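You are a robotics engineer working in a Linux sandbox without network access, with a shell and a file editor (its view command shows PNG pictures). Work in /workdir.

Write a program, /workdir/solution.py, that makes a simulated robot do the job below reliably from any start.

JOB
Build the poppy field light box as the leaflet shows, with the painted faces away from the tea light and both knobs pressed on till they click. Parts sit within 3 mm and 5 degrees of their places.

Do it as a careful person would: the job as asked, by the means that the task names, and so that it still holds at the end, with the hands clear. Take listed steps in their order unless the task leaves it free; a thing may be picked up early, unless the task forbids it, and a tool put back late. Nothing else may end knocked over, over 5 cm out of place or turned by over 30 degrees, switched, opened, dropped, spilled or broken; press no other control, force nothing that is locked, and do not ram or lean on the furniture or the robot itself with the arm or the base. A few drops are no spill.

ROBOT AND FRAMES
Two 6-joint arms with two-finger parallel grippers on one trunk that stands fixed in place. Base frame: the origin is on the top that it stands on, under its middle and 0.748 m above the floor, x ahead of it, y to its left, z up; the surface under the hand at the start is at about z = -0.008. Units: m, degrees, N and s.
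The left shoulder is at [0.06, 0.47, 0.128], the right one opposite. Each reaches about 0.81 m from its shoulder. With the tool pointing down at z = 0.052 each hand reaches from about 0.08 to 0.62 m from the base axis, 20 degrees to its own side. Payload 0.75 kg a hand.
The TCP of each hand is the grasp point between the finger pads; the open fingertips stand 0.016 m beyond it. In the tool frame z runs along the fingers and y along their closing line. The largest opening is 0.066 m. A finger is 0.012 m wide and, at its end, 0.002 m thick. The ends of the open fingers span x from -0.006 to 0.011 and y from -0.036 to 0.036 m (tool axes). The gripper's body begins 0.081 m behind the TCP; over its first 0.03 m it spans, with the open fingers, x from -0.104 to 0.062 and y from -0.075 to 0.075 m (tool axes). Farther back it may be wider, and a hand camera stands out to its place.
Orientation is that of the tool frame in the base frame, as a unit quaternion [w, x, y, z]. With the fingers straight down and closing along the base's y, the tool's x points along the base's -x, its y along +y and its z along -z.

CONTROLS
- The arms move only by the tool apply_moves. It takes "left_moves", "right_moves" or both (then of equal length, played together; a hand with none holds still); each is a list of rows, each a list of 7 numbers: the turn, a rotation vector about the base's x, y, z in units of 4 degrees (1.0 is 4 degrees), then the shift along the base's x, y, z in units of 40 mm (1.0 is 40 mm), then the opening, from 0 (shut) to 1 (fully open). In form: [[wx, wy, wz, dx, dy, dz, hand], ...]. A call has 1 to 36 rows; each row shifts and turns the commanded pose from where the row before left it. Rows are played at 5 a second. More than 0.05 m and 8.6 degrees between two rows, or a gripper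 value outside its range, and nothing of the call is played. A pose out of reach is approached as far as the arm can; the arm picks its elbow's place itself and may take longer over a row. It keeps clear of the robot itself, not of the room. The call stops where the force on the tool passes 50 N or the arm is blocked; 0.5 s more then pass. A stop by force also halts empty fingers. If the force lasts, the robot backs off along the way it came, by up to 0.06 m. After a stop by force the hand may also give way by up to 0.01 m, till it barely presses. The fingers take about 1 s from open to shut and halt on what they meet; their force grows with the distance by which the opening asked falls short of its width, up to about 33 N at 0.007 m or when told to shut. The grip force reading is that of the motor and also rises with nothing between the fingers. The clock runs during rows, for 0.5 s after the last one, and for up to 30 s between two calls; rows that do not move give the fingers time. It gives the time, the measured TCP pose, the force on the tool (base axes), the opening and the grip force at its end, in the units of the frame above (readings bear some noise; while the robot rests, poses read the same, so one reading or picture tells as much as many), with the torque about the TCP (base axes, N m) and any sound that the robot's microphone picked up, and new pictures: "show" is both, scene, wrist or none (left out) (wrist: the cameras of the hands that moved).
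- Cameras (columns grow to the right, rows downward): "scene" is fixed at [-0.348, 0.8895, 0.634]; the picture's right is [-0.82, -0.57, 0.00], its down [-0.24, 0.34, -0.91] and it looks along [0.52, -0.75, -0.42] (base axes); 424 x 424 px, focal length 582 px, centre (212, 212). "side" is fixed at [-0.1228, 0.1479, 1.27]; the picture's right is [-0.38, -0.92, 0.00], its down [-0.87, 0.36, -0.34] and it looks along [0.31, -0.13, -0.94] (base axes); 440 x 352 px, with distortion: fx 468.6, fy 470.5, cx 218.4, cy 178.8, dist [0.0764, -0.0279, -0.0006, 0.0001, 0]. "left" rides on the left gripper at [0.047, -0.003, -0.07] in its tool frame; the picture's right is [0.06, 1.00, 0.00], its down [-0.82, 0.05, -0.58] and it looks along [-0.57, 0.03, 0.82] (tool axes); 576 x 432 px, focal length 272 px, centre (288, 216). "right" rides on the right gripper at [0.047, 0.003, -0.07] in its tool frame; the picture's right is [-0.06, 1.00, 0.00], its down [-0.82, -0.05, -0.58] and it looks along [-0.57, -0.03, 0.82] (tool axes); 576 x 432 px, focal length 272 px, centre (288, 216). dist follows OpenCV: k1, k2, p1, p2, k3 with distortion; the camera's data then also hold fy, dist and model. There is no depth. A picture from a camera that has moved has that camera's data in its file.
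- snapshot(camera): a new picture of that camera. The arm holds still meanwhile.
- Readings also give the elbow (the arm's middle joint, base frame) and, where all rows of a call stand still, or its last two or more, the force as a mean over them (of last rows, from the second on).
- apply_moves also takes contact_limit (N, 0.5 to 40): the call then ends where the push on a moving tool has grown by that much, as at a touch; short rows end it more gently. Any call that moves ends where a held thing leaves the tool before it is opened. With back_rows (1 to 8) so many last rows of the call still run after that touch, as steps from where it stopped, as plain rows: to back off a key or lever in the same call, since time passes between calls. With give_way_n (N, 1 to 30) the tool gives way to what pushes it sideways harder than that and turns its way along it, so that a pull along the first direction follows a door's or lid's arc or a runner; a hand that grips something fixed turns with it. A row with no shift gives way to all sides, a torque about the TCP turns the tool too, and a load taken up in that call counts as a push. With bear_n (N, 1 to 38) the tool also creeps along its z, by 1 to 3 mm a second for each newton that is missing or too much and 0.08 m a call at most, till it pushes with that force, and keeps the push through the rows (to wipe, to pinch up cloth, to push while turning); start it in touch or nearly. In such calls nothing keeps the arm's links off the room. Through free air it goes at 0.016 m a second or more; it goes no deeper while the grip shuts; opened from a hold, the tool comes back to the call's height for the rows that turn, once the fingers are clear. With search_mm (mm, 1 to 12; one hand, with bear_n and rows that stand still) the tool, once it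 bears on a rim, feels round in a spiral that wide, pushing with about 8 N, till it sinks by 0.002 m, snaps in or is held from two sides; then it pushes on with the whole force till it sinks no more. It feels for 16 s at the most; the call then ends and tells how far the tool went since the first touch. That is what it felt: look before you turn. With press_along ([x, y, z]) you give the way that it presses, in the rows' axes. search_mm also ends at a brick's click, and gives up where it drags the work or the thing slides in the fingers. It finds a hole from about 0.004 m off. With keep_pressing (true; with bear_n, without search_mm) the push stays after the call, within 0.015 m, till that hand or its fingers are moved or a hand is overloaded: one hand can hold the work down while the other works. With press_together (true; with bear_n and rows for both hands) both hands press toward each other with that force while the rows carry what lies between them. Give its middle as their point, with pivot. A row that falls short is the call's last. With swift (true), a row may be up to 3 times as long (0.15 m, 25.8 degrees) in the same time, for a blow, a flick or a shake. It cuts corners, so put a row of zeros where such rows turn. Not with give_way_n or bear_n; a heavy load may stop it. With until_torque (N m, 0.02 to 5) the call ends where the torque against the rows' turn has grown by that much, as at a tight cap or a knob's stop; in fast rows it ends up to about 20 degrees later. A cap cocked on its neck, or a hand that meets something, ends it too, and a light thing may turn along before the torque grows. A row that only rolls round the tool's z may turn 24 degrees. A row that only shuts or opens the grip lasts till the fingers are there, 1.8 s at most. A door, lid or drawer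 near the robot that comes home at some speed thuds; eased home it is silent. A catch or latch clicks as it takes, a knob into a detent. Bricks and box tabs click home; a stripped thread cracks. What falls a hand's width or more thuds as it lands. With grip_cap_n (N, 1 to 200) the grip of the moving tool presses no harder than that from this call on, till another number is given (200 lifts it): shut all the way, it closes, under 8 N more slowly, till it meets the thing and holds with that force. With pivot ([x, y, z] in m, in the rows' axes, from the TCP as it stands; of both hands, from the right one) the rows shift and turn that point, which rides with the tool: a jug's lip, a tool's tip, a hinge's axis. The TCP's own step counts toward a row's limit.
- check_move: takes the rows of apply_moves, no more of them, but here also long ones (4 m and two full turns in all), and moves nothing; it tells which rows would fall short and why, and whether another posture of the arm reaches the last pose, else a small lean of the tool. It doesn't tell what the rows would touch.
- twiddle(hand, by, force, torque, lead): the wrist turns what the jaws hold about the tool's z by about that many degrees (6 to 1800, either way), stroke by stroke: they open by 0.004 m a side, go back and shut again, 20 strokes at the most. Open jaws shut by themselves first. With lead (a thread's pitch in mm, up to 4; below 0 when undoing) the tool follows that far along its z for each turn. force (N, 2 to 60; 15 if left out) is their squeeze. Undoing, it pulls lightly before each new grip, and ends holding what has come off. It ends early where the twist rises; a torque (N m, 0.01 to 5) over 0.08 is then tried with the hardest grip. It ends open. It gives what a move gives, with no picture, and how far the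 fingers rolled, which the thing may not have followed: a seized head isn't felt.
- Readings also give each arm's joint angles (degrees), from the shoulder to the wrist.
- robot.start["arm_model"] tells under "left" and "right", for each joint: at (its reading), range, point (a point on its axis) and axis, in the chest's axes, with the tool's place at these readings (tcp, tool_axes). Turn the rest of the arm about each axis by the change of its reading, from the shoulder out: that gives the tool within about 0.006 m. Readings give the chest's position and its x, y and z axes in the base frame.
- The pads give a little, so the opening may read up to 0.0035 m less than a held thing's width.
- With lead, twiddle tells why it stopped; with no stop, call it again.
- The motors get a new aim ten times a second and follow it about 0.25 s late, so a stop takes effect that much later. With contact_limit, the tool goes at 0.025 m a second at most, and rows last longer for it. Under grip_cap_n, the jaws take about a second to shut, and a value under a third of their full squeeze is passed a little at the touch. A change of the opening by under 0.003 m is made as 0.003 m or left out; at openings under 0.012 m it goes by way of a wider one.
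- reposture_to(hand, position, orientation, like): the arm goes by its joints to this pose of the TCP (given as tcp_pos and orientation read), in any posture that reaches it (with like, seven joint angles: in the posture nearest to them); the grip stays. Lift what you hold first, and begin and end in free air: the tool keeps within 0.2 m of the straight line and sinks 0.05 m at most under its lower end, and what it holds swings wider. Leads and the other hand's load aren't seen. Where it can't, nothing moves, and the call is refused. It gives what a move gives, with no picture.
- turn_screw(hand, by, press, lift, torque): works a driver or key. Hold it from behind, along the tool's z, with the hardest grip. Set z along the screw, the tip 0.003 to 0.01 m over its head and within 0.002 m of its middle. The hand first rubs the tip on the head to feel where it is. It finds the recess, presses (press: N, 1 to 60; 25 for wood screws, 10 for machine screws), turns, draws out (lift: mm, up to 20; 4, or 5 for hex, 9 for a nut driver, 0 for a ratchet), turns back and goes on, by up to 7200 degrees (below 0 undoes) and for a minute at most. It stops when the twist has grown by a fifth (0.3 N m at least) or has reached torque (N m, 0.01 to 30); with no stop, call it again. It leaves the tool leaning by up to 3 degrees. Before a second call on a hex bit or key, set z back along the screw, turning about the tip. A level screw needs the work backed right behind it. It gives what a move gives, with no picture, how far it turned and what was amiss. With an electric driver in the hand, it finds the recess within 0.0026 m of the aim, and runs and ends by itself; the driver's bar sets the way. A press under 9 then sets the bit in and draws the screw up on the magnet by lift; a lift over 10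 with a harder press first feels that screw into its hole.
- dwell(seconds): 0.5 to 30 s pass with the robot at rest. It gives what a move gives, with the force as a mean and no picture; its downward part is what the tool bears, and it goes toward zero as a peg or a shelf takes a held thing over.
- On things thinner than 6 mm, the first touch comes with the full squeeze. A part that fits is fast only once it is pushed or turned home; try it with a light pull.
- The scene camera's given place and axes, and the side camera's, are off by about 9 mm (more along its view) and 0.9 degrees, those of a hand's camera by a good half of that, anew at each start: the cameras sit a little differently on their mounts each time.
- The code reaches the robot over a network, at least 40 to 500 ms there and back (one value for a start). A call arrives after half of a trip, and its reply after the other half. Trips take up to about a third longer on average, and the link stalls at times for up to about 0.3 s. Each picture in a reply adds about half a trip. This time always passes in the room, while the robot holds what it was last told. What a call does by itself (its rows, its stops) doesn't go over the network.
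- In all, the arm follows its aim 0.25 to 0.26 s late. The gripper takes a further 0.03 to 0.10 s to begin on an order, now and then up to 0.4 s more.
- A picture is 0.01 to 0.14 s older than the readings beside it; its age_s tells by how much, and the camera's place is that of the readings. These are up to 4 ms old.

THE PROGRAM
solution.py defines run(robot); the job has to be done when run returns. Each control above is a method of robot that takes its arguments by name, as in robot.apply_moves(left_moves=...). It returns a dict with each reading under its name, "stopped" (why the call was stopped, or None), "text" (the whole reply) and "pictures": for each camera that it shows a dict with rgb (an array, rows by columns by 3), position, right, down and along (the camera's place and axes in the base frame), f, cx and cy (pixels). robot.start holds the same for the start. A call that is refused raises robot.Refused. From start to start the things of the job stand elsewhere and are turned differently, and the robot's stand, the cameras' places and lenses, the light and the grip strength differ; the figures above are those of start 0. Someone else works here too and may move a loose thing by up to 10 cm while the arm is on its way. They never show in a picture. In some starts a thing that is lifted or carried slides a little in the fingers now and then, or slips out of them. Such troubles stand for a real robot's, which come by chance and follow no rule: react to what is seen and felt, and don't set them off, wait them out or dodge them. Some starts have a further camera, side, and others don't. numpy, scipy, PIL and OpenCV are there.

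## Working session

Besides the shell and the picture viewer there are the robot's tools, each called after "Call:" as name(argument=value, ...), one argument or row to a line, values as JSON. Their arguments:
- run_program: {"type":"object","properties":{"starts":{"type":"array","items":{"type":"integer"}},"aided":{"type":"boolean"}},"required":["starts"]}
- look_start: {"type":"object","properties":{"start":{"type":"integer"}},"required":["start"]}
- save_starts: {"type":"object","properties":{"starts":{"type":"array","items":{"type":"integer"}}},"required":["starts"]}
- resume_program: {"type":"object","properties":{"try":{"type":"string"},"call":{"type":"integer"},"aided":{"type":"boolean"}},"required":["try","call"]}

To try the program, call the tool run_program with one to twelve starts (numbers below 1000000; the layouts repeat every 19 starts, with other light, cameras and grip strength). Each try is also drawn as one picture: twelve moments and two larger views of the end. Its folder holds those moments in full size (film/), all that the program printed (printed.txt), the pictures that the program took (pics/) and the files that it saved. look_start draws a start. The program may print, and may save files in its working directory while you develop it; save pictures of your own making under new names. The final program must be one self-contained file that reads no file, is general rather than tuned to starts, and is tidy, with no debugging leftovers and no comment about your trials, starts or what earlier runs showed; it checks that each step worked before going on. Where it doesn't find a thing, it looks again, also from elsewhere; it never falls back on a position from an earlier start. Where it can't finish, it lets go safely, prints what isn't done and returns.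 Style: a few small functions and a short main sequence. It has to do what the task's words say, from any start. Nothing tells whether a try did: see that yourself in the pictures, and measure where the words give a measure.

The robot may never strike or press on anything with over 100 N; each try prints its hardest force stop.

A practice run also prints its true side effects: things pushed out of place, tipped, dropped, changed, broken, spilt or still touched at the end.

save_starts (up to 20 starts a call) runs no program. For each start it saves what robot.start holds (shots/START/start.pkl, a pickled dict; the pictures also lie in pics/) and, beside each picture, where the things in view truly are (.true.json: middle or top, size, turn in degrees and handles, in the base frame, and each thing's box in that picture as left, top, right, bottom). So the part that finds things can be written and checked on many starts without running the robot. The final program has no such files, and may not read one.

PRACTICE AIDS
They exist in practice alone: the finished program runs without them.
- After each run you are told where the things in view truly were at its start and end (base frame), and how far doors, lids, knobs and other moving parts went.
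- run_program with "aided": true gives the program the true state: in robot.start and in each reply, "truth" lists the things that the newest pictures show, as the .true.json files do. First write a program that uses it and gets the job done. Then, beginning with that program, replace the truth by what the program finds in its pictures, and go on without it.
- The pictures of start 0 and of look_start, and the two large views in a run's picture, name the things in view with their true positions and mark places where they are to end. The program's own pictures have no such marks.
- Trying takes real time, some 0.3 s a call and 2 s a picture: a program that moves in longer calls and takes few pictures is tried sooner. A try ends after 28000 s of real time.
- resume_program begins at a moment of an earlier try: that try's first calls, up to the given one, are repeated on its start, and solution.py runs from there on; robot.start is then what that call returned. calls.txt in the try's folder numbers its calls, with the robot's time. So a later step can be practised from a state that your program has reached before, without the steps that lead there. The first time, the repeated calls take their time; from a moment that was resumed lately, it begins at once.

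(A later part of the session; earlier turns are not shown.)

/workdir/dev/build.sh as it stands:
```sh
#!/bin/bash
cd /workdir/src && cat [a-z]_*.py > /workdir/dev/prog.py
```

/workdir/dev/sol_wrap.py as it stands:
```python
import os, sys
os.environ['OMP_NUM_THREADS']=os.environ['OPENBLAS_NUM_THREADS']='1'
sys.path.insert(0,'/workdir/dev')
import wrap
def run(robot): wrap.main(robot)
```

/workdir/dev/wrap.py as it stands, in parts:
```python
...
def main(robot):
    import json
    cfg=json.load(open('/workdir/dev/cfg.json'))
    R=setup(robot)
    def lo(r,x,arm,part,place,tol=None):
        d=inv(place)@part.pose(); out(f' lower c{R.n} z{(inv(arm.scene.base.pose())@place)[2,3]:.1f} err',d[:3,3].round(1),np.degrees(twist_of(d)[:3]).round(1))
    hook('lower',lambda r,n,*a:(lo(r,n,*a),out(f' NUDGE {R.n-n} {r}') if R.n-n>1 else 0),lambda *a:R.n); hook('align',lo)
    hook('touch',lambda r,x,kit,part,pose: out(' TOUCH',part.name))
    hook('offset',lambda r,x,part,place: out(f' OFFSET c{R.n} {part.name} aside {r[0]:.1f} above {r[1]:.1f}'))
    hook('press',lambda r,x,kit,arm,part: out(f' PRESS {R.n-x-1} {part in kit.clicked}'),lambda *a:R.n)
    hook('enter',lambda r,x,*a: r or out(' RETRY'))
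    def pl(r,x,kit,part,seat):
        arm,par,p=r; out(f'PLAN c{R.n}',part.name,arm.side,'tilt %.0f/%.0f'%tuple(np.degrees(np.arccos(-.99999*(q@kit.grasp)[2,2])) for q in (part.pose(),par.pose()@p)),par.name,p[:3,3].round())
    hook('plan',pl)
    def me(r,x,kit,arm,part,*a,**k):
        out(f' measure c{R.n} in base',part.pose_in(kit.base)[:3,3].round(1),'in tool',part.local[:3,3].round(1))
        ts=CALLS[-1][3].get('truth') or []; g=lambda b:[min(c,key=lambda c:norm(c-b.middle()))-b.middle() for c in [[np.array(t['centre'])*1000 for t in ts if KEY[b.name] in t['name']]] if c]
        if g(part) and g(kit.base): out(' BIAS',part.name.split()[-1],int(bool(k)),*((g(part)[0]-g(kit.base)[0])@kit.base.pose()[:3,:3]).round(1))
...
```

```bash
cd /workdir && sed -i "s/hook('press',lambda r,x,kit,arm,part:/hook('press',lambda r,x,kit,part:/" dev/wrap.py && cat dev/cfg.json && cat src/h_handle.py src/z_main.py
```

```text
{}


# ---------------------------------------------------------------- handling

def search(kit, body):
    """Finds a thing that is not where it was last seen: near that place, or else anywhere on the table."""
    last = (body if body.parent else kit.tray).middle()[:2]
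    for centre, size in (last, 110), (last, 220), ((280, -220), 220), ((260, 0), 220), ((280, 220), 220):
        arm = kit.left if centre[1] > 60 else kit.right
        arm = arm.other() if arm.load else arm
        park(arm.other())
        if find(kit, arm, [body], centre, size, 3):
            return
    raise Trouble(f'the {body.name} was not found')


def refit(kit, body, views, spreads):
    """Fits a body that may have moved a little or more; a wider spread is taken only if it matches better."""
    saved, fits = kit.save(), {}
    for doubt, covariance in zip((0, 0.05, 0.2), spreads):
        if max(fits, default=0) + doubt < 0.95:
            body.loosen(covariance)
            if locate(body, views):
                fits[body.match - doubt] = kit.save()
            kit.restore(saved)
    kit.restore(fits[max(fits)] if fits else saved)
    return bool(fits)


def check(kit, body, views):
    """Updates the pose of the base or of a board. If it has been moved, the step is given up."""
    shown = sum(len(view.edges_of(body)) for view in views) >= 40
    if shown and not refit(kit, body, views, [resting(body, 0.25, 0.4), resting(body, 2.5, 4)]):
        body.known = False
        spot(kit, body, views[0], body.middle()[:2], 110)
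        raise Trouble(f'the {body.name} has moved')


def pick(kit, arm, part):
    """Takes a close look at the part, grips it and lifts it."""
    how, kit.worker = HANDLING[part.shape], arm
    park(arm.other())
    travel(arm, arm.solve(righting(part)[0] @ kit.grasp @ BACK), min(66, how.width + SLACK + 10))
    view = snap(arm)
    if part.parent.shape:
        check(kit, part.parent, [view])
    part.loosen(resting(part, 4, 1.5) if part in kit.loose() else spread((2, 1, 1), 1))
    if not locate(part, [view]):
        part.known = False
        spot(kit, part, view, part.middle()[:2], 0)
        raise Trouble(f'the {part.name} has moved')
    tool, *stroke = righting(part) @ kit.grasp
    glide(arm, tool @ shift(z=-22), grip=how.width + SLACK)
    settle(arm, tool @ shift(z=-22), how.pinch[None, :3, 3], 1.8, 2)
    glide(arm, tool, 7)
    settle(arm, tool, how.pinch[None, :3, 3], 1.2, 3, (0.9, 0.9, 1.1 if part.shape is KNOB else 0.5))
    for tool in stroke:
        glide(arm, tool, 3, free=False)
    arm.squeeze(0, grip_cap_n=how.force)
    if not max(0.8, how.width - 4.5) < arm.opening < how.width + 2.5:
        part.known, part.fumbled = False, True
        let_go(arm, part)
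        raise Trouble(f'the {part.name} was missed')
    part.local = inv(part.parent.pose()) @ righting(part)[-1]
    part.remember(part.parent, part.local)
    hold(kit, arm, part)
    glide(arm, shift(z=16) @ arm.tool.pose(), 4, free=False)
    rise(arm, CRUISE - part.pose()[2, 3])


def let_go(arm, part):
    arm.load = None
    arm.squeeze(min(66, max(HANDLING[part.shape].width, arm.opening) + 7))
    glide(arm, arm.tool.pose() @ shift(z=-25), 6)
    rise(arm, 30)


def hold(kit, arm, part):
    """Hangs the part on the tool. The pads set it square to them, but not where it sits between them."""
    how, arm.load, part.fumbled = HANDLING[part.shape], part, False
    slid = twist_of(inv(how.pinch) @ part.pose_in(arm.tool) @ kit.grasp @ how.pinch) * np.r_[how.turns == 1, 1, 0, 1]
    held = how.pinch @ pose_of(slid) @ inv(kit.grasp @ how.pinch)
    part.hang(arm.tool, held, spread(np.maximum(2 * how.turns, (1, 2, 0.6)), (1.5, 0.6, 1.5), inv(held) @ how.pinch))


def sliding(part, degrees, mm):
    """The uncertainty of a held part: the pads leave it free to shift and turn between them."""
    how = HANDLING[part.shape]
    turns = 0.08 + degrees * np.maximum(how.turns, (degrees / 12, 0, 0))
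    return spread(turns, (mm, 0.05, mm), inv(part.local) @ how.pinch)


def watch(kit, arm, part, place, heights):
    """Brings the other hand's camera to where it best sees the held part on its way down to the place."""
    postures = arm.solve(np.array(down(*heights)) @ place @ inv(part.local))
    here, saved = arm.q, kit.save()
    part.loosen(sliding(part, 3, 3))
    kit.target.loosen(resting(kit.target, 1, 2))

    def merit(view):
        total = 0
        for arm.q in postures[[0, -1]]:
            total += information(view, [part, kit.target]) / 2
        arm.q = here
        return total

    arm.claims = list(postures)
    try:
        look(arm.other(), place[:3, 3] + (0, 0, heights[-1] / 2 + 15), merit, (170, 300), (8, 50), shoot=False)
    finally:
        arm.claims = []
        kit.restore(saved)


def measure(kit, arm, part, own=False):
    """Updates the poses of the held part and of its target, from the other hand's picture and maybe its own."""
    views = [snap(arm.other())]
    if own or len(views[0].edges_of(part)) < 15:
        views.append(snap(arm))
    check(kit, kit.target, views)
    if not refit(kit, part, views, [sliding(part, 0.7, 0.4), sliding(part, 2.5, 2), sliding(part, 10, 6)]):
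        raise Trouble(f'the {part.name} is not seen in the hand')


def offset(part, place):
    """How far the part's foot is from the place, at the most: sideways and upwards."""
    how, pose = HANDLING[part.shape], part.pose()
    spin = heading(inv(place) @ pose)
    pose = pose @ turn(Z, -spin if how.round else -180 * round(spin / 180) * how.symmetric)
    foot = part.shape.skin[part.shape.skin[:, 2] == 0]
    misses = carry(pose, foot) - carry(place, foot)
    return norm(misses[:, :2], axis=1).max(), misses[:, 2].max()


def align(arm, part, place, tolerance):
    """Brings the held part to a place in free air."""
    tool, reach = place @ inv(part.local), part.shape.skin[:, 0].max() * (not HANDLING[part.shape].round)
    if norm((tool - arm.tool.pose())[:3, 3]) > 8:
        glide(arm, tool, 8)
    settle(arm, tool, carry(part.local, np.array([(-reach, 0, 0), (reach, 0, 0)])), tolerance)


def lower(arm, part, place):
    """Eases the held part to a place where it may touch, making up for what it falls short. False if it catches."""
    extra = np.zeros(3)
    for _ in range(3):
        glide(arm, shift(*extra) @ place @ inv(part.local), 3.5, free=False)
        miss = (place - part.pose())[:3, 3]
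        if miss[2] > -1.8 and norm(miss[:2]) < 2.2:
            break
        extra = extra + miss.clip(-1.2, 1.2) * (1, 1, 0.7)
    return miss[2] > -2.6 and norm(miss[:2]) < 2.8


def enter(kit, arm, part, parent, way):
    """Leads the held part along its way, given in the parent's frame. False as soon as it catches."""
    align(arm, part, shift(z=2) @ parent.pose() @ way[0][0], 3)
    measure(kit, arm, part, own=True)
    align(arm, part, parent.pose() @ way[0][0], 0.75 if parent.shape else 2)
    for stage in way[1:]:
        places = parent.pose() @ stage
        if len(stage) > 2 and part.shape is WALL:
            for place in places:
                align(arm, part, place, 1.2)
        elif not all(lower(arm, part, place) for place in places) or part in kit.clicked:
            return part in kit.clicked
        measure(kit, arm, part)
        aside, above = offset(part, parent.pose() @ stage[-1])
        if aside > 2.5 or above > 4:
            return part in kit.clicked
    return True


def fit(kit, arm, part, parent, seat):
    """Lowers the held part into its seat, or onto a free spot, and lets go."""
    kit.target = parent if parent.shape else kit.base
    if parent in (kit.base, kit.rack):
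        way = [[seat @ pose for pose in stage] for stage in HANDLING[part.shape].way]
    else:
        way = [[shift(z=z) @ seat] for z in (14, 0.3)]
    place, hover, drop = parent.pose() @ seat, way[0][0][2, 3] - seat[2, 3], way[-1][-1][2, 3] - seat[2, 3]
    heights = np.linspace(hover + 4, max(hover + 16, CRUISE - place[2, 3]), 12)
    postures = arm.solve(np.array(down(*heights)) @ place @ inv(part.local))
    free = clearance(arm, np.nan_to_num(postures), arm.opening, alone=True) > 0
    top = (free & np.isfinite(strain(postures))).cumsum().argmax()
    travel(arm, postures[top])
    watch(kit, arm, part, place, np.linspace(drop, heights[top], 6))
    measure(kit, arm, part)
    align(arm, part, shift(z=heights[top]) @ parent.pose() @ seat, 4)
    part.remember(parent, seat)
    for _ in range(3):
        if enter(kit, arm, part, parent, way):
            break
        glide(arm, shift(z=hover + 3 - (part.pose()[2, 3] - place[2, 3])) @ arm.tool.pose(), 6, free=False)
        hold(kit, arm, part)
    else:
        raise Trouble(f'the {part.name} does not go in')
    part.hang(parent, seat, spread((2, 1, 1), (0.7, 0.7, 3)))
    if part in kit.loose():
        lay(kit, part)
    let_go(arm, part)


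def touch(kit, part, pose):
    """Sets shut fingers where they would hold the part if it had this pose on the base. Returns their arm."""
    how = HANDLING[part.shape]
    costs = np.array([holds(arm, part, shift(z=8) @ kit.base.pose() @ pose, 30, -how.width) for arm in kit.arms])
    if not np.isfinite(costs.min()):
        raise Trouble(f'no way to reach the {part.name}')
    hand, side, way = np.unravel_index(costs.argmin(), costs.shape)
    arm = kit.worker = kit.arms[hand]
    park(arm.other())
    travel(arm, arm.solve(shift(z=38) @ kit.base.pose() @ pose @ how.grasps[side, way]), 50)
    view = snap(arm)
    check(kit, kit.base, [view])
    locate(part, [view])
    tool = kit.base.pose() @ pose @ how.grasps[side, way]
    arm.squeeze(0)
    glide(arm, shift(z=8) @ tool, 8)
    settle(arm, shift(z=8) @ tool, how.pinch[None, :3, 3], 0.8)
    glide(arm, tool, 3, free=False)
    return arm


def press(kit, knob):
    """Pushes on the knob with shut fingertips, harder and harder till it clicks or they slide, and eases off."""
    arm = touch(kit, knob, shift(z=14) @ knob.local)
    start, height = arm.q, arm.tool.pose()[2, 3]
    for force in 12, 20, 28, 35, 42:
        if knob not in kit.clicked and arm.tool.pose()[2, 3] > height - 9:
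            arm.push(start, knob.middle(), force)
    arm.push(arm.q, knob.middle(), 0)


def straighten(kit):
    """Strokes upright the panels that have come to lean in their grooves."""
    seats = {panel: panel.places['seat'][1] for panel in kit.panels}
    for arm in kit.arms * 5:
        try:
            get_clear(kit, kit.worker)
            park(arm.other())
            for panel, seat in seats.items():
                panel.hang(kit.base, seat, spread((2.2, 0.1, 0.2), (0.5, 0.3, 0.3)))
            top = (kit.base.pose() @ (0, ROD_Y, WALL_TOP, 1))[:3]
            view = look(arm, top, lambda view: information(view, [kit.base, *seats]), (130, 220), (45, 88))
            check(kit, kit.base, [view])
            found = [panel for panel in seats if locate(panel, [view])]
            leans = {(inv(seats[panel]) @ panel.local @ (0, 0, 100, 1))[1]: panel for panel in found}
            lean = max(leans, key=abs, default=0)
            if 3.5 < abs(lean) < 10:
                seat, side = seats[leans[lean]], np.sign(lean)
                arm = touch(kit, leans[lean], seat @ shift(0, lean + 6 * side, 12.5))
                stroke = kit.base.pose()[:3, 1] * (-lean - 0.5 * side)
                glide(arm, shift(*stroke) @ arm.tool.pose(), 1.5, free=False)
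            elif len(found) == len(seats) and abs(lean) < 10:
                return
        except Trouble:
            continue
    print('Not sure that all panels stand upright.')


def seated(kit, part, seat):
    """Whether a part that has been let go is in its seat. In doubt, it is viewed from other sides."""
    views, seen = [snap(arm) for arm in kit.arms], 0
    for arm in [None] + kit.arms * 2:
        if arm:
            park(arm.other())
            views = [look(arm, part.middle(), lambda view: information(view, [part, kit.base]), (160, 280), (8, 70))]
        check(kit, kit.base, views)
        part.loosen(spread(1, 0.7))
        if sum(len(view.edges_of(part)) for view in views) > 25 and locate(part, views):
            seen += 1
            if max(offset(part, kit.base.pose() @ seat)) < (4 if HANDLING[part.shape].round else 2.3):
                return True
            if seen > 1:
                return False
    part.known = False
    raise Trouble(f'the {part.name} is not seen in its place')


def get_clear(kit, arm):
    """Notices a part that has slipped out of the hand, and raises the hand."""
    part = arm.load
    if part:
        arm.squeeze(0)
        if arm.opening < HANDLING[part.shape].width * 0.3:
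            part.hang(kit.table, part.pose_in(kit.table), spread(1, 1))
            arm.load, part.known, part.fumbled = None, False, True
        else:
            hold(kit, arm, part)
    rise(arm, CRUISE - (arm.load or arm.tool).pose()[2, 3])


def move(kit, part, seat):
    """Takes the part to its seat, or to a free spot."""
    arm, parent, place = plan(kit, part, seat)
    if not arm.load:
        pick(kit, arm, part)
    fit(kit, arm, part, parent, place)


def install(kit, part, seat):
    """Works on a part till it is seen in its seat and, if it is a knob, has clicked."""
    kit.part, why = part, 'it does not sit right'
    for _ in range(15):
        try:
            get_clear(kit, kit.worker)
            for body in kit.base, kit.tray, kit.rack, part:
                if not body.known:
                    search(kit, body)
            if part.parent is not kit.base or not (seated(kit, part, seat) or part in kit.clicked):
                move(kit, part, seat)
            elif part.shape is KNOB and part not in kit.clicked:
                press(kit, part)
            else:
                return
        except SETBACKS as trouble:
            why = trouble
    raise Trouble(f'the {part.name} is not fitted ({why}), nor are the parts after it')


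RECESS = shift(0, 54, 9)


def steps(kit):
    """The parts and their seats on the base, in the leaflet's order."""
    yield kit.light, RECESS
    for k, panel in enumerate(kit.panels):
        yield panel, shift(0, ROD_Y + 40 - 20 * k, DECK - 12)
    sides = sorted((-ROD_X, ROD_X), key=lambda x: -(kit.base.pose() @ (x, ROD_Y, 0, 1))[1])
    for wall, x in zip(sorted(kit.walls, key=lambda wall: -wall.pose()[1, 3]), sides):
        yield wall, shift(x, ROD_Y, DECK) @ turn(Z, 90)
    yield kit.roof, shift(0, ROD_Y, WALL_TOP)
    for knob, x in zip(kit.knobs, sides):
        yield knob, shift(x, ROD_Y, ROOF_TOP)


def put_back(arm, part):
    """Sets the held part down, by feel alone, where it came from."""
    parent, local = part.places['home']
    travel(arm, arm.solve(shift(z=30) @ parent.pose() @ local @ inv(part.local)))
    align(arm, part, shift(z=15) @ parent.pose() @ local, 1)
    lower(arm, part, parent.pose() @ local)
    part.hang(parent, local, spread(1, 1))
    let_go(arm, part)


def withdraw(kit):
    """Puts down what is still held and takes both hands clear."""
    for attempt in range(4):
        try:
            get_clear(kit, kit.worker)
            if kit.worker.load and attempt < 2:
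                move(kit, kit.worker.load, None)
            elif kit.worker.load:
                put_back(kit.worker, kit.worker.load)
            for arm in kit.arms:
                park(arm)
            return
        except SETBACKS as trouble:
            print('While clearing the hands:', trouble)


def run(robot):
    kit = Kit(robot)
    try:
        survey(kit)
        for part, seat in steps(kit):
            if part is kit.roof:
                straighten(kit)
            install(kit, part, seat)
        kit.light.loosen(spread(6, 2))  # nothing holds it down, so it may have been jolted
        install(kit, kit.light, RECESS)
        print('The light box is built.')
    except SETBACKS as trouble:
        print('Not done:', trouble)
    withdraw(kit)
```

```bash
cd /workdir && cat src/g_job.py src/f_survey.py
```

```text
# ---------------------------------------------------------------- planning

class Handling:
    """How a kind of part is held and fitted.

    The fingertips pass the part's `height` by one of the `depths`, and like to have `room` around them. `way` leads
    from over its seat into it, in stages that are checked. `turns` tells how freely it turns between the pads about
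    each axis of the tool.
    """

    def __init__(self, width, height, depths, entry, way, sides=(0, 180), offsets=(0,), turns=(0, 1, 0),
                 symmetric=True, force=200, room=0):
        self.width, self.entry, self.way, self.drop, self.turns = width, entry, way, way[-1][-1][2, 3], np.array(turns)
        self.sides, self.symmetric, self.round, self.force = np.array(sides), symmetric, len(sides) > 2, force
        ways = list(itertools.product(offsets, depths, range(-90, 91, 10)))
        self.grasps = turn(Z, self.sides)[:, None] @ np.array(
            [shift(x, 0, height) @ turn(Y, tilt) @ DOWN @ shift(z=depth - TIP) for x, depth, tilt in ways])
        self.costs = np.array([(x / 40) ** 2 + (depths[0] - depth) / 3 for x, depth, _ in ways])
        self.pinch, self.room = shift(z=TIP - depths[0]), room


def down(*heights):
    return [shift(z=z) for z in heights]


def corner_first(x, z):
    return shift(70 + x, 0, z) @ turn(Y, 3) @ shift(-70)


ROUND = range(0, 360, 20)
HANDLING = {
    LIGHT: Handling(38, 14, [5], 6, [down(10), down(2, 0)], ROUND, force=6),
    PANEL: Handling(4, 95, [11], 12, [[corner_first(-1.8, 16)], [corner_first(-1.8, 7.8), corner_first(1.7, 7.8),
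                                                                 shift(1.5, 0, 6.5), shift(z=0.3)]],
                    offsets=(0, -20, 20, -40, 40), symmetric=False),
    WALL: Handling(14, 84.5, [5.5], 106, [down(110), down(102, 97), down(75, 50, 30, 14), down(6)],
                   offsets=(-10, 10, -30, 30)),
    ROOF: Handling(16, 17, [6], 17.5, [down(21.5), down(13.5, 9.5), down(0.5)], offsets=(0, -15, 15)),
    KNOB: Handling(20, 16.5, [4.5, 3], 10.5, [down(14.5), down(6.5, 2.5)], ROUND, turns=(1, 1, 1), room=2.7),
}
BACK, SLACK = shift(z=-55), 16


def holds(arm, part, pose, lift, slack, back=shift(z=-30)):
    """The cost of each grasp of the part at this pose, with room to back off and to lift; infinite if it fails."""
    how = HANDLING[part.shape]
    tools = pose @ how.grasps
    postures = arm.solve(np.array([tools, shift(z=lift) @ tools, tools @ back]))
    tilt = np.degrees(np.arccos(-tools[..., 2, 2].clip(-1, 1)))
    costs = strain(postures[:2]).sum(0) + strain(postures[2]) / 4 + (tilt / 35) ** 2 + how.costs
    costs += np.where(np.isfinite(strain(arm.solve(shift(z=max(lift, CRUISE - pose[2, 3])) @ tools))), 0, 1)
    costs[how.round & (abs(tools[..., 2, 1]) > 0.2)] = np.inf
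    able = np.isfinite(costs)
    if able.any():
        room = np.min([clearance(arm, postures[stage, able], how.width + slack * share, [part], False, alone=True)
                       for stage, share in ((0, 0), (0, 0.5), (0, 1), (1, 1), (2, 1)) if slack > 0 or share == 1], 0)
        tight = np.exp(-room / 2) / (4 if part.shape is WALL else 1) + 6 * np.clip(how.room - room, 0, how.room)
        costs[able] += np.where(room > -0.5, tight, np.inf)
    return costs


def pickings(arm, part, pose):
    return holds(arm, part, pose, 30, SLACK, BACK)


def righting(part):
    """The poses for which the open hand is set in turn: a leaning panel is met at its top and stroked upright."""
    pose = part.pose()
    lean = np.degrees(np.arctan2(pose[2, 1], pose[2, 2]))
    if part.shape is not PANEL or not 8 < abs(lean) < 32:
        return [pose]
    arc = [pose @ turn(X, left - lean) @ shift(z=100) @ turn(X, -left) for left in np.linspace(lean, 0, 4)]
    return [*arc @ shift(z=-91.5), arc[-1] @ shift(z=-105)]


def best_way(part, starts, ends):
    """The cheapest grasp that suits both poses: its cost, the grasp, and the part's turn at the end."""
    how = HANDLING[part.shape]
    costs = starts + (ends.min(0) if how.symmetric else ends)
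    side, way = np.unravel_index(costs.argmin(), costs.shape)
    end_side = ends[:, way].argmin() if how.symmetric else side
    return costs[side, way], how.grasps[side, way], turn(Z, how.sides[end_side] - how.sides[side])


def free_slots(kit, panel):
    taken = np.array([other.local[1, 3] for other in kit.panels if other.parent is kit.rack and other is not panel])
    return [shift(0, y, FLOOR) @ turn(Z, yaw) for y in SLOTS for yaw in (0, 180) if (abs(y - taken) > 9).all()]


def free_spots(kit, part):
    """Places on the table where the part can rest on its own, clear of everything."""
    solids = np.concatenate([kit.solids([part]), ROOM[1:] @ inv(kit.table.pose())])
    rests = [turn(Z, yaw) for yaw in ((0,) if part.shape is KNOB else (0, 45, 90, 135))]
    if part.shape is KNOB and part.local[2, 2] < 0.5:
        rests += [turn(Z, yaw) @ LYING for yaw in (0, 45, 90)]
    spots = [shift(x, y, kit.ground((x, y, 0))) @ rest for x, y, _ in grid((100, 420), (-330, 110), (0, 0), 20)
             for rest in rests]
    skins = carry(np.array(spots), part.shape.skin)
    feet = skins.mean(1, keepdims=True) + (skins - skins.mean(1, keepdims=True))[:, skins[0, :, 2] < 26] * (1.3, 1.3, 1)
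    feet[..., 2] = skins[..., 2].min(1, keepdims=True) + 1.5
    level = np.ptp([[kit.ground(point) for point in foot] for foot in feet], axis=1) == 0
    return [pose for pose, skin, foot in itertools.compress(zip(spots, skins, feet), level)
            if distance(carry(kit.table.pose(), foot), solids).min() > 0
            and distance(carry(kit.table.pose() @ shift(z=18), skin), solids).min() > 14]


def plan(kit, part, seat):
    """Chooses the hand, the grasp and the next place: the seat, or a free spot from which the seat is reached.

    A held part keeps its grasp. With no seat, any free spot will do.
    """
    how, held = HANDLING[part.shape], any(arm.load for arm in kit.arms)
    if held:
        same = norm(how.grasps - kit.grasp, axis=(2, 3)) == 0
        starts = {arm: np.where(same & bool(arm.load), 0, np.inf) for arm in kit.arms}
    else:
        starts = {arm: pickings(arm, part, righting(part)[-1]) for arm in kit.arms}
    parent, pose = (kit.base, seat) if seat is not None else part.places['home']
    ends = {arm: holds(arm, part, shift(z=how.drop + 3) @ parent.pose() @ pose, how.entry - how.drop + 8, 6)
            for arm in kit.arms}
    options = []
    for arm in kit.arms:
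        cost, grasp, spin = best_way(part, starts[arm], ends[arm])
        options.append((cost, arm, grasp, parent, pose @ spin))
    ground, find_spots, bother = (kit.rack, free_slots, 5) if part.shape is PANEL else (kit.table, free_spots, 2)
    if min(option[0] for option in options) > 5:
        spots = find_spots(kit, part)
        ease = [sum(strain(arm.solve(ground.pose() @ pose @ how.grasps)).min().clip(0, 9) for arm in kit.arms
                    if np.isfinite(starts[arm].min()) or np.isfinite(ends[arm].min())) + RNG.random() * 2
                for pose in spots]
        for pose in [spots[i] for i in np.argsort(ease)[:30]]:
            there = {arm: pickings(arm, part, ground.pose() @ pose) for arm in kit.arms}
            onward = min(best_way(part, there[arm], ends[arm])[0] for arm in kit.arms) if seat is not None else 0
            for arm in kit.arms:
                cost, grasp, spin = best_way(part, starts[arm], there[arm])
                options.append((cost + onward + bother, arm, grasp, ground, pose @ spin))
    cost, arm, kit.grasp, parent, pose = min(options, key=lambda option: option[0])
    if not np.isfinite(cost):
        part.known = held
        raise Trouble(f'no way to take the {part.name} to its place')
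    return arm, parent, pose


# ---------------------------------------------------------------- finding things

PAINTS = {'blue': (-0.22, -0.5), 'purple': (0.18, -0.47), 'yellow': (0.23, 0.78), 'red': (0.86, 0),
          'green': (-0.32, 0.31)}
BARE = 0.17, 0.26
LYING = shift(-12, 0, 8) @ turn(Y, 83.2)


class Kit(Scene):
    """The robot and the things of the job."""

    def __init__(self, robot):
        super().__init__()
        self.left, self.right = Arm(self, robot, 'left'), Arm(self, robot, 'right')
        self.base = Body(self, 'base', BASE)
        self.rack, self.leaflet = Body(self, 'panel rack', FULL_RACK), Body(self, 'leaflet', LEAFLET)
        self.light, self.roof = Body(self, 'tea light', LIGHT), Body(self, 'roof', ROOF)
        self.panels = [Body(self, 'panel', PANEL) for _ in SLOTS]
        self.walls = [Body(self, 'side wall', WALL) for _ in range(2)]
        self.knobs = [Body(self, 'knob', KNOB) for _ in range(2)]
        self.worker, self.grasp, self.target = self.right, None, self.base

    def ground(self, point):
        """The height of the table, or of the parts board's floor, under a point."""
        over = self.tray.known and (abs(carry(inv(self.tray.local), np.array([point]))[0, :2]) < (113, 128)).all()
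        return FLOOR if over else 0


def guesses_for(kit, body, centre, size):
    """The ways in which a thing may stand or lie in a region. A fumbled slab may lean where it was handled."""
    yaws = {BASE: range(0, 360, 20), LEAFLET: [-90], TRAY: [-100, -80], FULL_RACK: [-100, -80],
            LIGHT: [0], KNOB: [0]}.get(body.shape, range(0, 180, 20))
    small, askew = body.shape.skin is not None, body.fumbled
    if body.parent and not small:
        yaws = heading(body.local) + np.arange(-40, 41, 20)
    rests = [turn(Z, yaw) for yaw in yaws]
    if body.shape is KNOB:
        rests += [turn(Z, yaw) @ LYING for yaw in range(0, 360, 30)]
    guesses = [(*place, spread(1.5, 1.5)) for place in body.places.values()]
    if askew and body.shape in (PANEL, WALL):
        guesses += [(parent, local @ shift(z=9) @ turn(X, lean), spread((4, 1.5, 3), (4, 6, 4)))
                    for parent, local in body.places.values() for lean in range(-30, 31, 10)]
    return guesses + [(kit.table, shift(*place[:2], kit.ground(place) * small) @ rest,
                       spread((9 * askew, 9 * askew, 9), (35, 35, 3 * askew), inv(rest) @ shift(z=rest[2, 3])))
                      for place in region(centre, size, 110) for rest in rests if body.shape is not PANEL]


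def region(centre, size, step):
    return grid(*[(c - s / 2, c + s / 2) for c, s in zip(centre, np.ones(2) * size)], (0, 0), step)


def resting(body, degrees, mm):
    """The uncertainty of a thing that may have been pushed along the table. A fumbled part may also lie askew."""
    tilt, lift = degrees * body.fumbled, mm * body.fumbled
    return spread((tilt, tilt, degrees), (mm, mm, lift), inv(body.pose()) @ shift(*body.middle()))


def lay(kit, part):
    """Sets a loose part on what is under it, so that it goes along when that is moved."""
    pose = part.pose_in(kit.table)
    skin = carry(pose, part.shape.skin)
    foot = skin[skin[:, 2] < skin[:, 2].min() + 1.5].mean(0)
    ground = kit.ground(foot)
    lift = ground - FLOOR * (foot[2] > FLOOR / 2)
    under = kit.tray if ground else kit.table
    part.hang(under, kit.table.pose_in(under) @ shift(z=lift) @ pose, resting(part, 3, 2 + abs(lift) / 2))


def spot(kit, body, view, centre, size):
    """Searches one picture for a thing."""
    saved = kit.save()
    found = locate(body, [view], guesses_for(kit, body, centre, size), body.shape.need + 0.07)
    if found and body in kit.loose():
        lay(kit, body)
        found = locate(body, [view])
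    if not found:
        kit.restore(saved)
    return found


def track(kit, view, bodies):
    """Refits those of the things that the picture shows well. One that is not where it was counts as a change."""
    for body in bodies:
        if body in kit.loose():
            body.loosen(resting(body, 2, 1))
        shown = body.known and len(view.edges_of(body)) / body.shape.enough
        if shown > 0.6 and not locate(body, [view], need=0.56) and shown > 1.3:
            body.known = body not in kit.loose()
            kit.changes += body.known
            spot(kit, body, view, body.middle()[:2], 110)


def find(kit, arm, bodies, centre, size, looks=4):
    """Looks over a region, from a new side each time, till all these things are found."""
    cover, reach = region(centre, np.add(size, 100), 25) + (0, 0, 10), ((260, 380), (45, 85))
    if bodies == [kit.leaflet]:
        cover, reach = carry(shift(*centre) @ turn(Z, -90), LEAFLET.edges[:, :3] * 1.15), ((330, 450), (15, 50))
    fresh = np.ones(len(cover))
    for _ in range(looks):
        view = look(arm, cover.mean(0), lambda view: 12 * fresh @ view.sees(cover) / fresh.sum(), *reach)
        fresh[view.sees(cover)] *= 0.4
        track(kit, view, [kit.base, kit.tray, kit.rack, *kit.loose()])
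        for body in bodies:
            if not body.known:
                spot(kit, body, view, centre, size)
        if all(body.known for body in bodies):
            return True
    return False


def study(kit, arm, bodies):
    """One more picture, from where it tells most about these things and about the arm itself."""
    track(kit, look(arm, bodies[0].middle(), lambda view: information(view, bodies)), bodies)


def paint_costs(samples):
    """How unlike each paint each face is, under the colour cast that fits best; 9 where it is bare or unseen.

    Colours are compared by their log ratios of red to green and of green to blue.
    """
    tints = np.array([np.median(-np.diff(np.log(np.add(colours, 15))), 0) if len(colours) > 4 else (9, 9)
                      for colours in samples])
    casts = region((0, 0), 0.6, 0.05)[:, :2]
    misses = norm(tints[:, None] - casts[:, None, None] - [*PAINTS.values(), BARE], axis=3)
    misses = misses[np.argmin(misses.min(2).clip(0, 0.4).sum(1) + norm(casts, axis=1))]
    return np.where(misses[:, :5] < np.minimum(misses[:, 5:], 0.5), misses[:, :5], 9).reshape(5, 2, 5)


def name_panels(kit):
    """Tells the panels apart by the paint on their top bars, and turns each one's -y to its painted face."""
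    faces = {(panel, side): [] for panel in kit.panels for side in (-1, 1)}

    def shown(view, panel, side):
        bar = carry(panel.pose(), np.array([(x, 2.2 * side, 95.5) for x in range(-50, 51, 5)]))
        return bar[view.sees(bar) & (unit(view.camera.pose()[:3, 3] - bar) @ panel.pose()[:3, 1] * side > 0.3)]

    def merit(view):
        return sum(min(len(shown(view, *face)), 12) / (6 + len(colours)) * (1 if face[0] in unsure else 0.05)
                   for face, colours in faces.items())

    unsure = kit.panels
    for _ in range(7):
        view = look(kit.left, kit.rack.pose()[:3, 3] + (0, 0, 80), merit, (190, 290), (25, 60))
        track(kit, view, [kit.rack, kit.base])
        for panel in kit.panels:
            locate(panel, [view])
        for face, colours in faces.items():
            x, y = np.round(view.pixels(carry(inv(view.camera.pose()), shown(view, *face)))).astype(int).T
            colours += list(view.rgb[y, x])
        costs = paint_costs(faces.values())
        rows, paints = linear_sum_assignment(costs.min(1))
        unsure = list(itertools.compress(kit.panels, costs.min(1)[rows, paints] > 1))
        if not unsure:
            for panel, paint, cost in zip(kit.panels, paints, costs):
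                panel.name = list(PAINTS)[paint] + ' panel'
                panel.hang(kit.rack, panel.local @ turn(Z, 180 * cost[:, paint].argmin()), spread(0.3, 0.3))
                panel.remember(kit.rack, panel.local)
            kit.panels = [kit.panels[i] for i in np.argsort(paints)]
            return
    raise Trouble('the panels could not be told apart')


def calibrate(kit):
    """Finds the big things and views them from several sides. False if one of them did not stay put meanwhile."""
    changes = kit.changes
    for arm, bodies, centre, size, studies in (
            (kit.right, [kit.base], (240, 0), (110, 0), [[kit.base]]),
            (kit.right, [kit.tray], (290, -240), (100, 0), []),
            (kit.right, [*kit.walls, kit.roof], (290, -210), 110, [[kit.tray, kit.base]] * 2 + [[kit.base]]),
            (kit.left, [kit.rack], (280, 220), (100, 0), [[kit.rack, kit.base]] * 2 + [[kit.base]]),
            (kit.right, [kit.leaflet], (440, 0), (70, 0), [[kit.base, kit.leaflet]])):
        park(arm.other())
        if not (find(kit, arm, bodies, centre, size) or find(kit, arm, bodies, centre, np.add(size, 110))):
            return False
        for group in studies:
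            study(kit, arm, group)
        if kit.changes > changes:
            return False
    return True


def survey(kit):
    """Finds everything, calibrating both arms on the way."""
    kit.unseen = [[block((60, 520), (-420, 420), (0, 135)), block((400, 700), (-300, 300), (0, 270)),
                   block((550, 1500), (-900, 900), (0, 1500))]]
    for arm in kit.arms:
        arm.anchor(arm.q + (0, -8, 4, 0, 4, 0))
        park(arm)
    blank = kit.save()
    for _ in range(6):
        if calibrate(kit):
            break
        kit.restore(blank)
    else:
        raise Trouble('the base, the boards and the leaflet were not all found')
    kit.rack.shape = RACK
    for panel, y in zip(kit.panels, SLOTS):
        panel.hang(kit.rack, shift(0, y, FLOOR), spread(0.3, 0.3))
        panel.known = True
    find(kit, kit.right, [kit.roof, *kit.walls, kit.light, *kit.knobs], kit.tray.local[:2, 3], 110)
    park(kit.right)
    name_panels(kit)
    park(kit.left)
    kit.unseen = []
```

```bash
cd /workdir && bash dev/build.sh && awk 'length>120' dev/prog.py; cp dev/sol_wrap.py solution.py; grep -n "press" dev/wrap.py; cat dev/brief.sh
```

```text
96:    hook('press',lambda r,x,kit,part: out(f' PRESS {R.n-x-1} {part in kit.clicked}'),lambda *a:R.n)
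python /workdir/dev/brief.py "$@"
```

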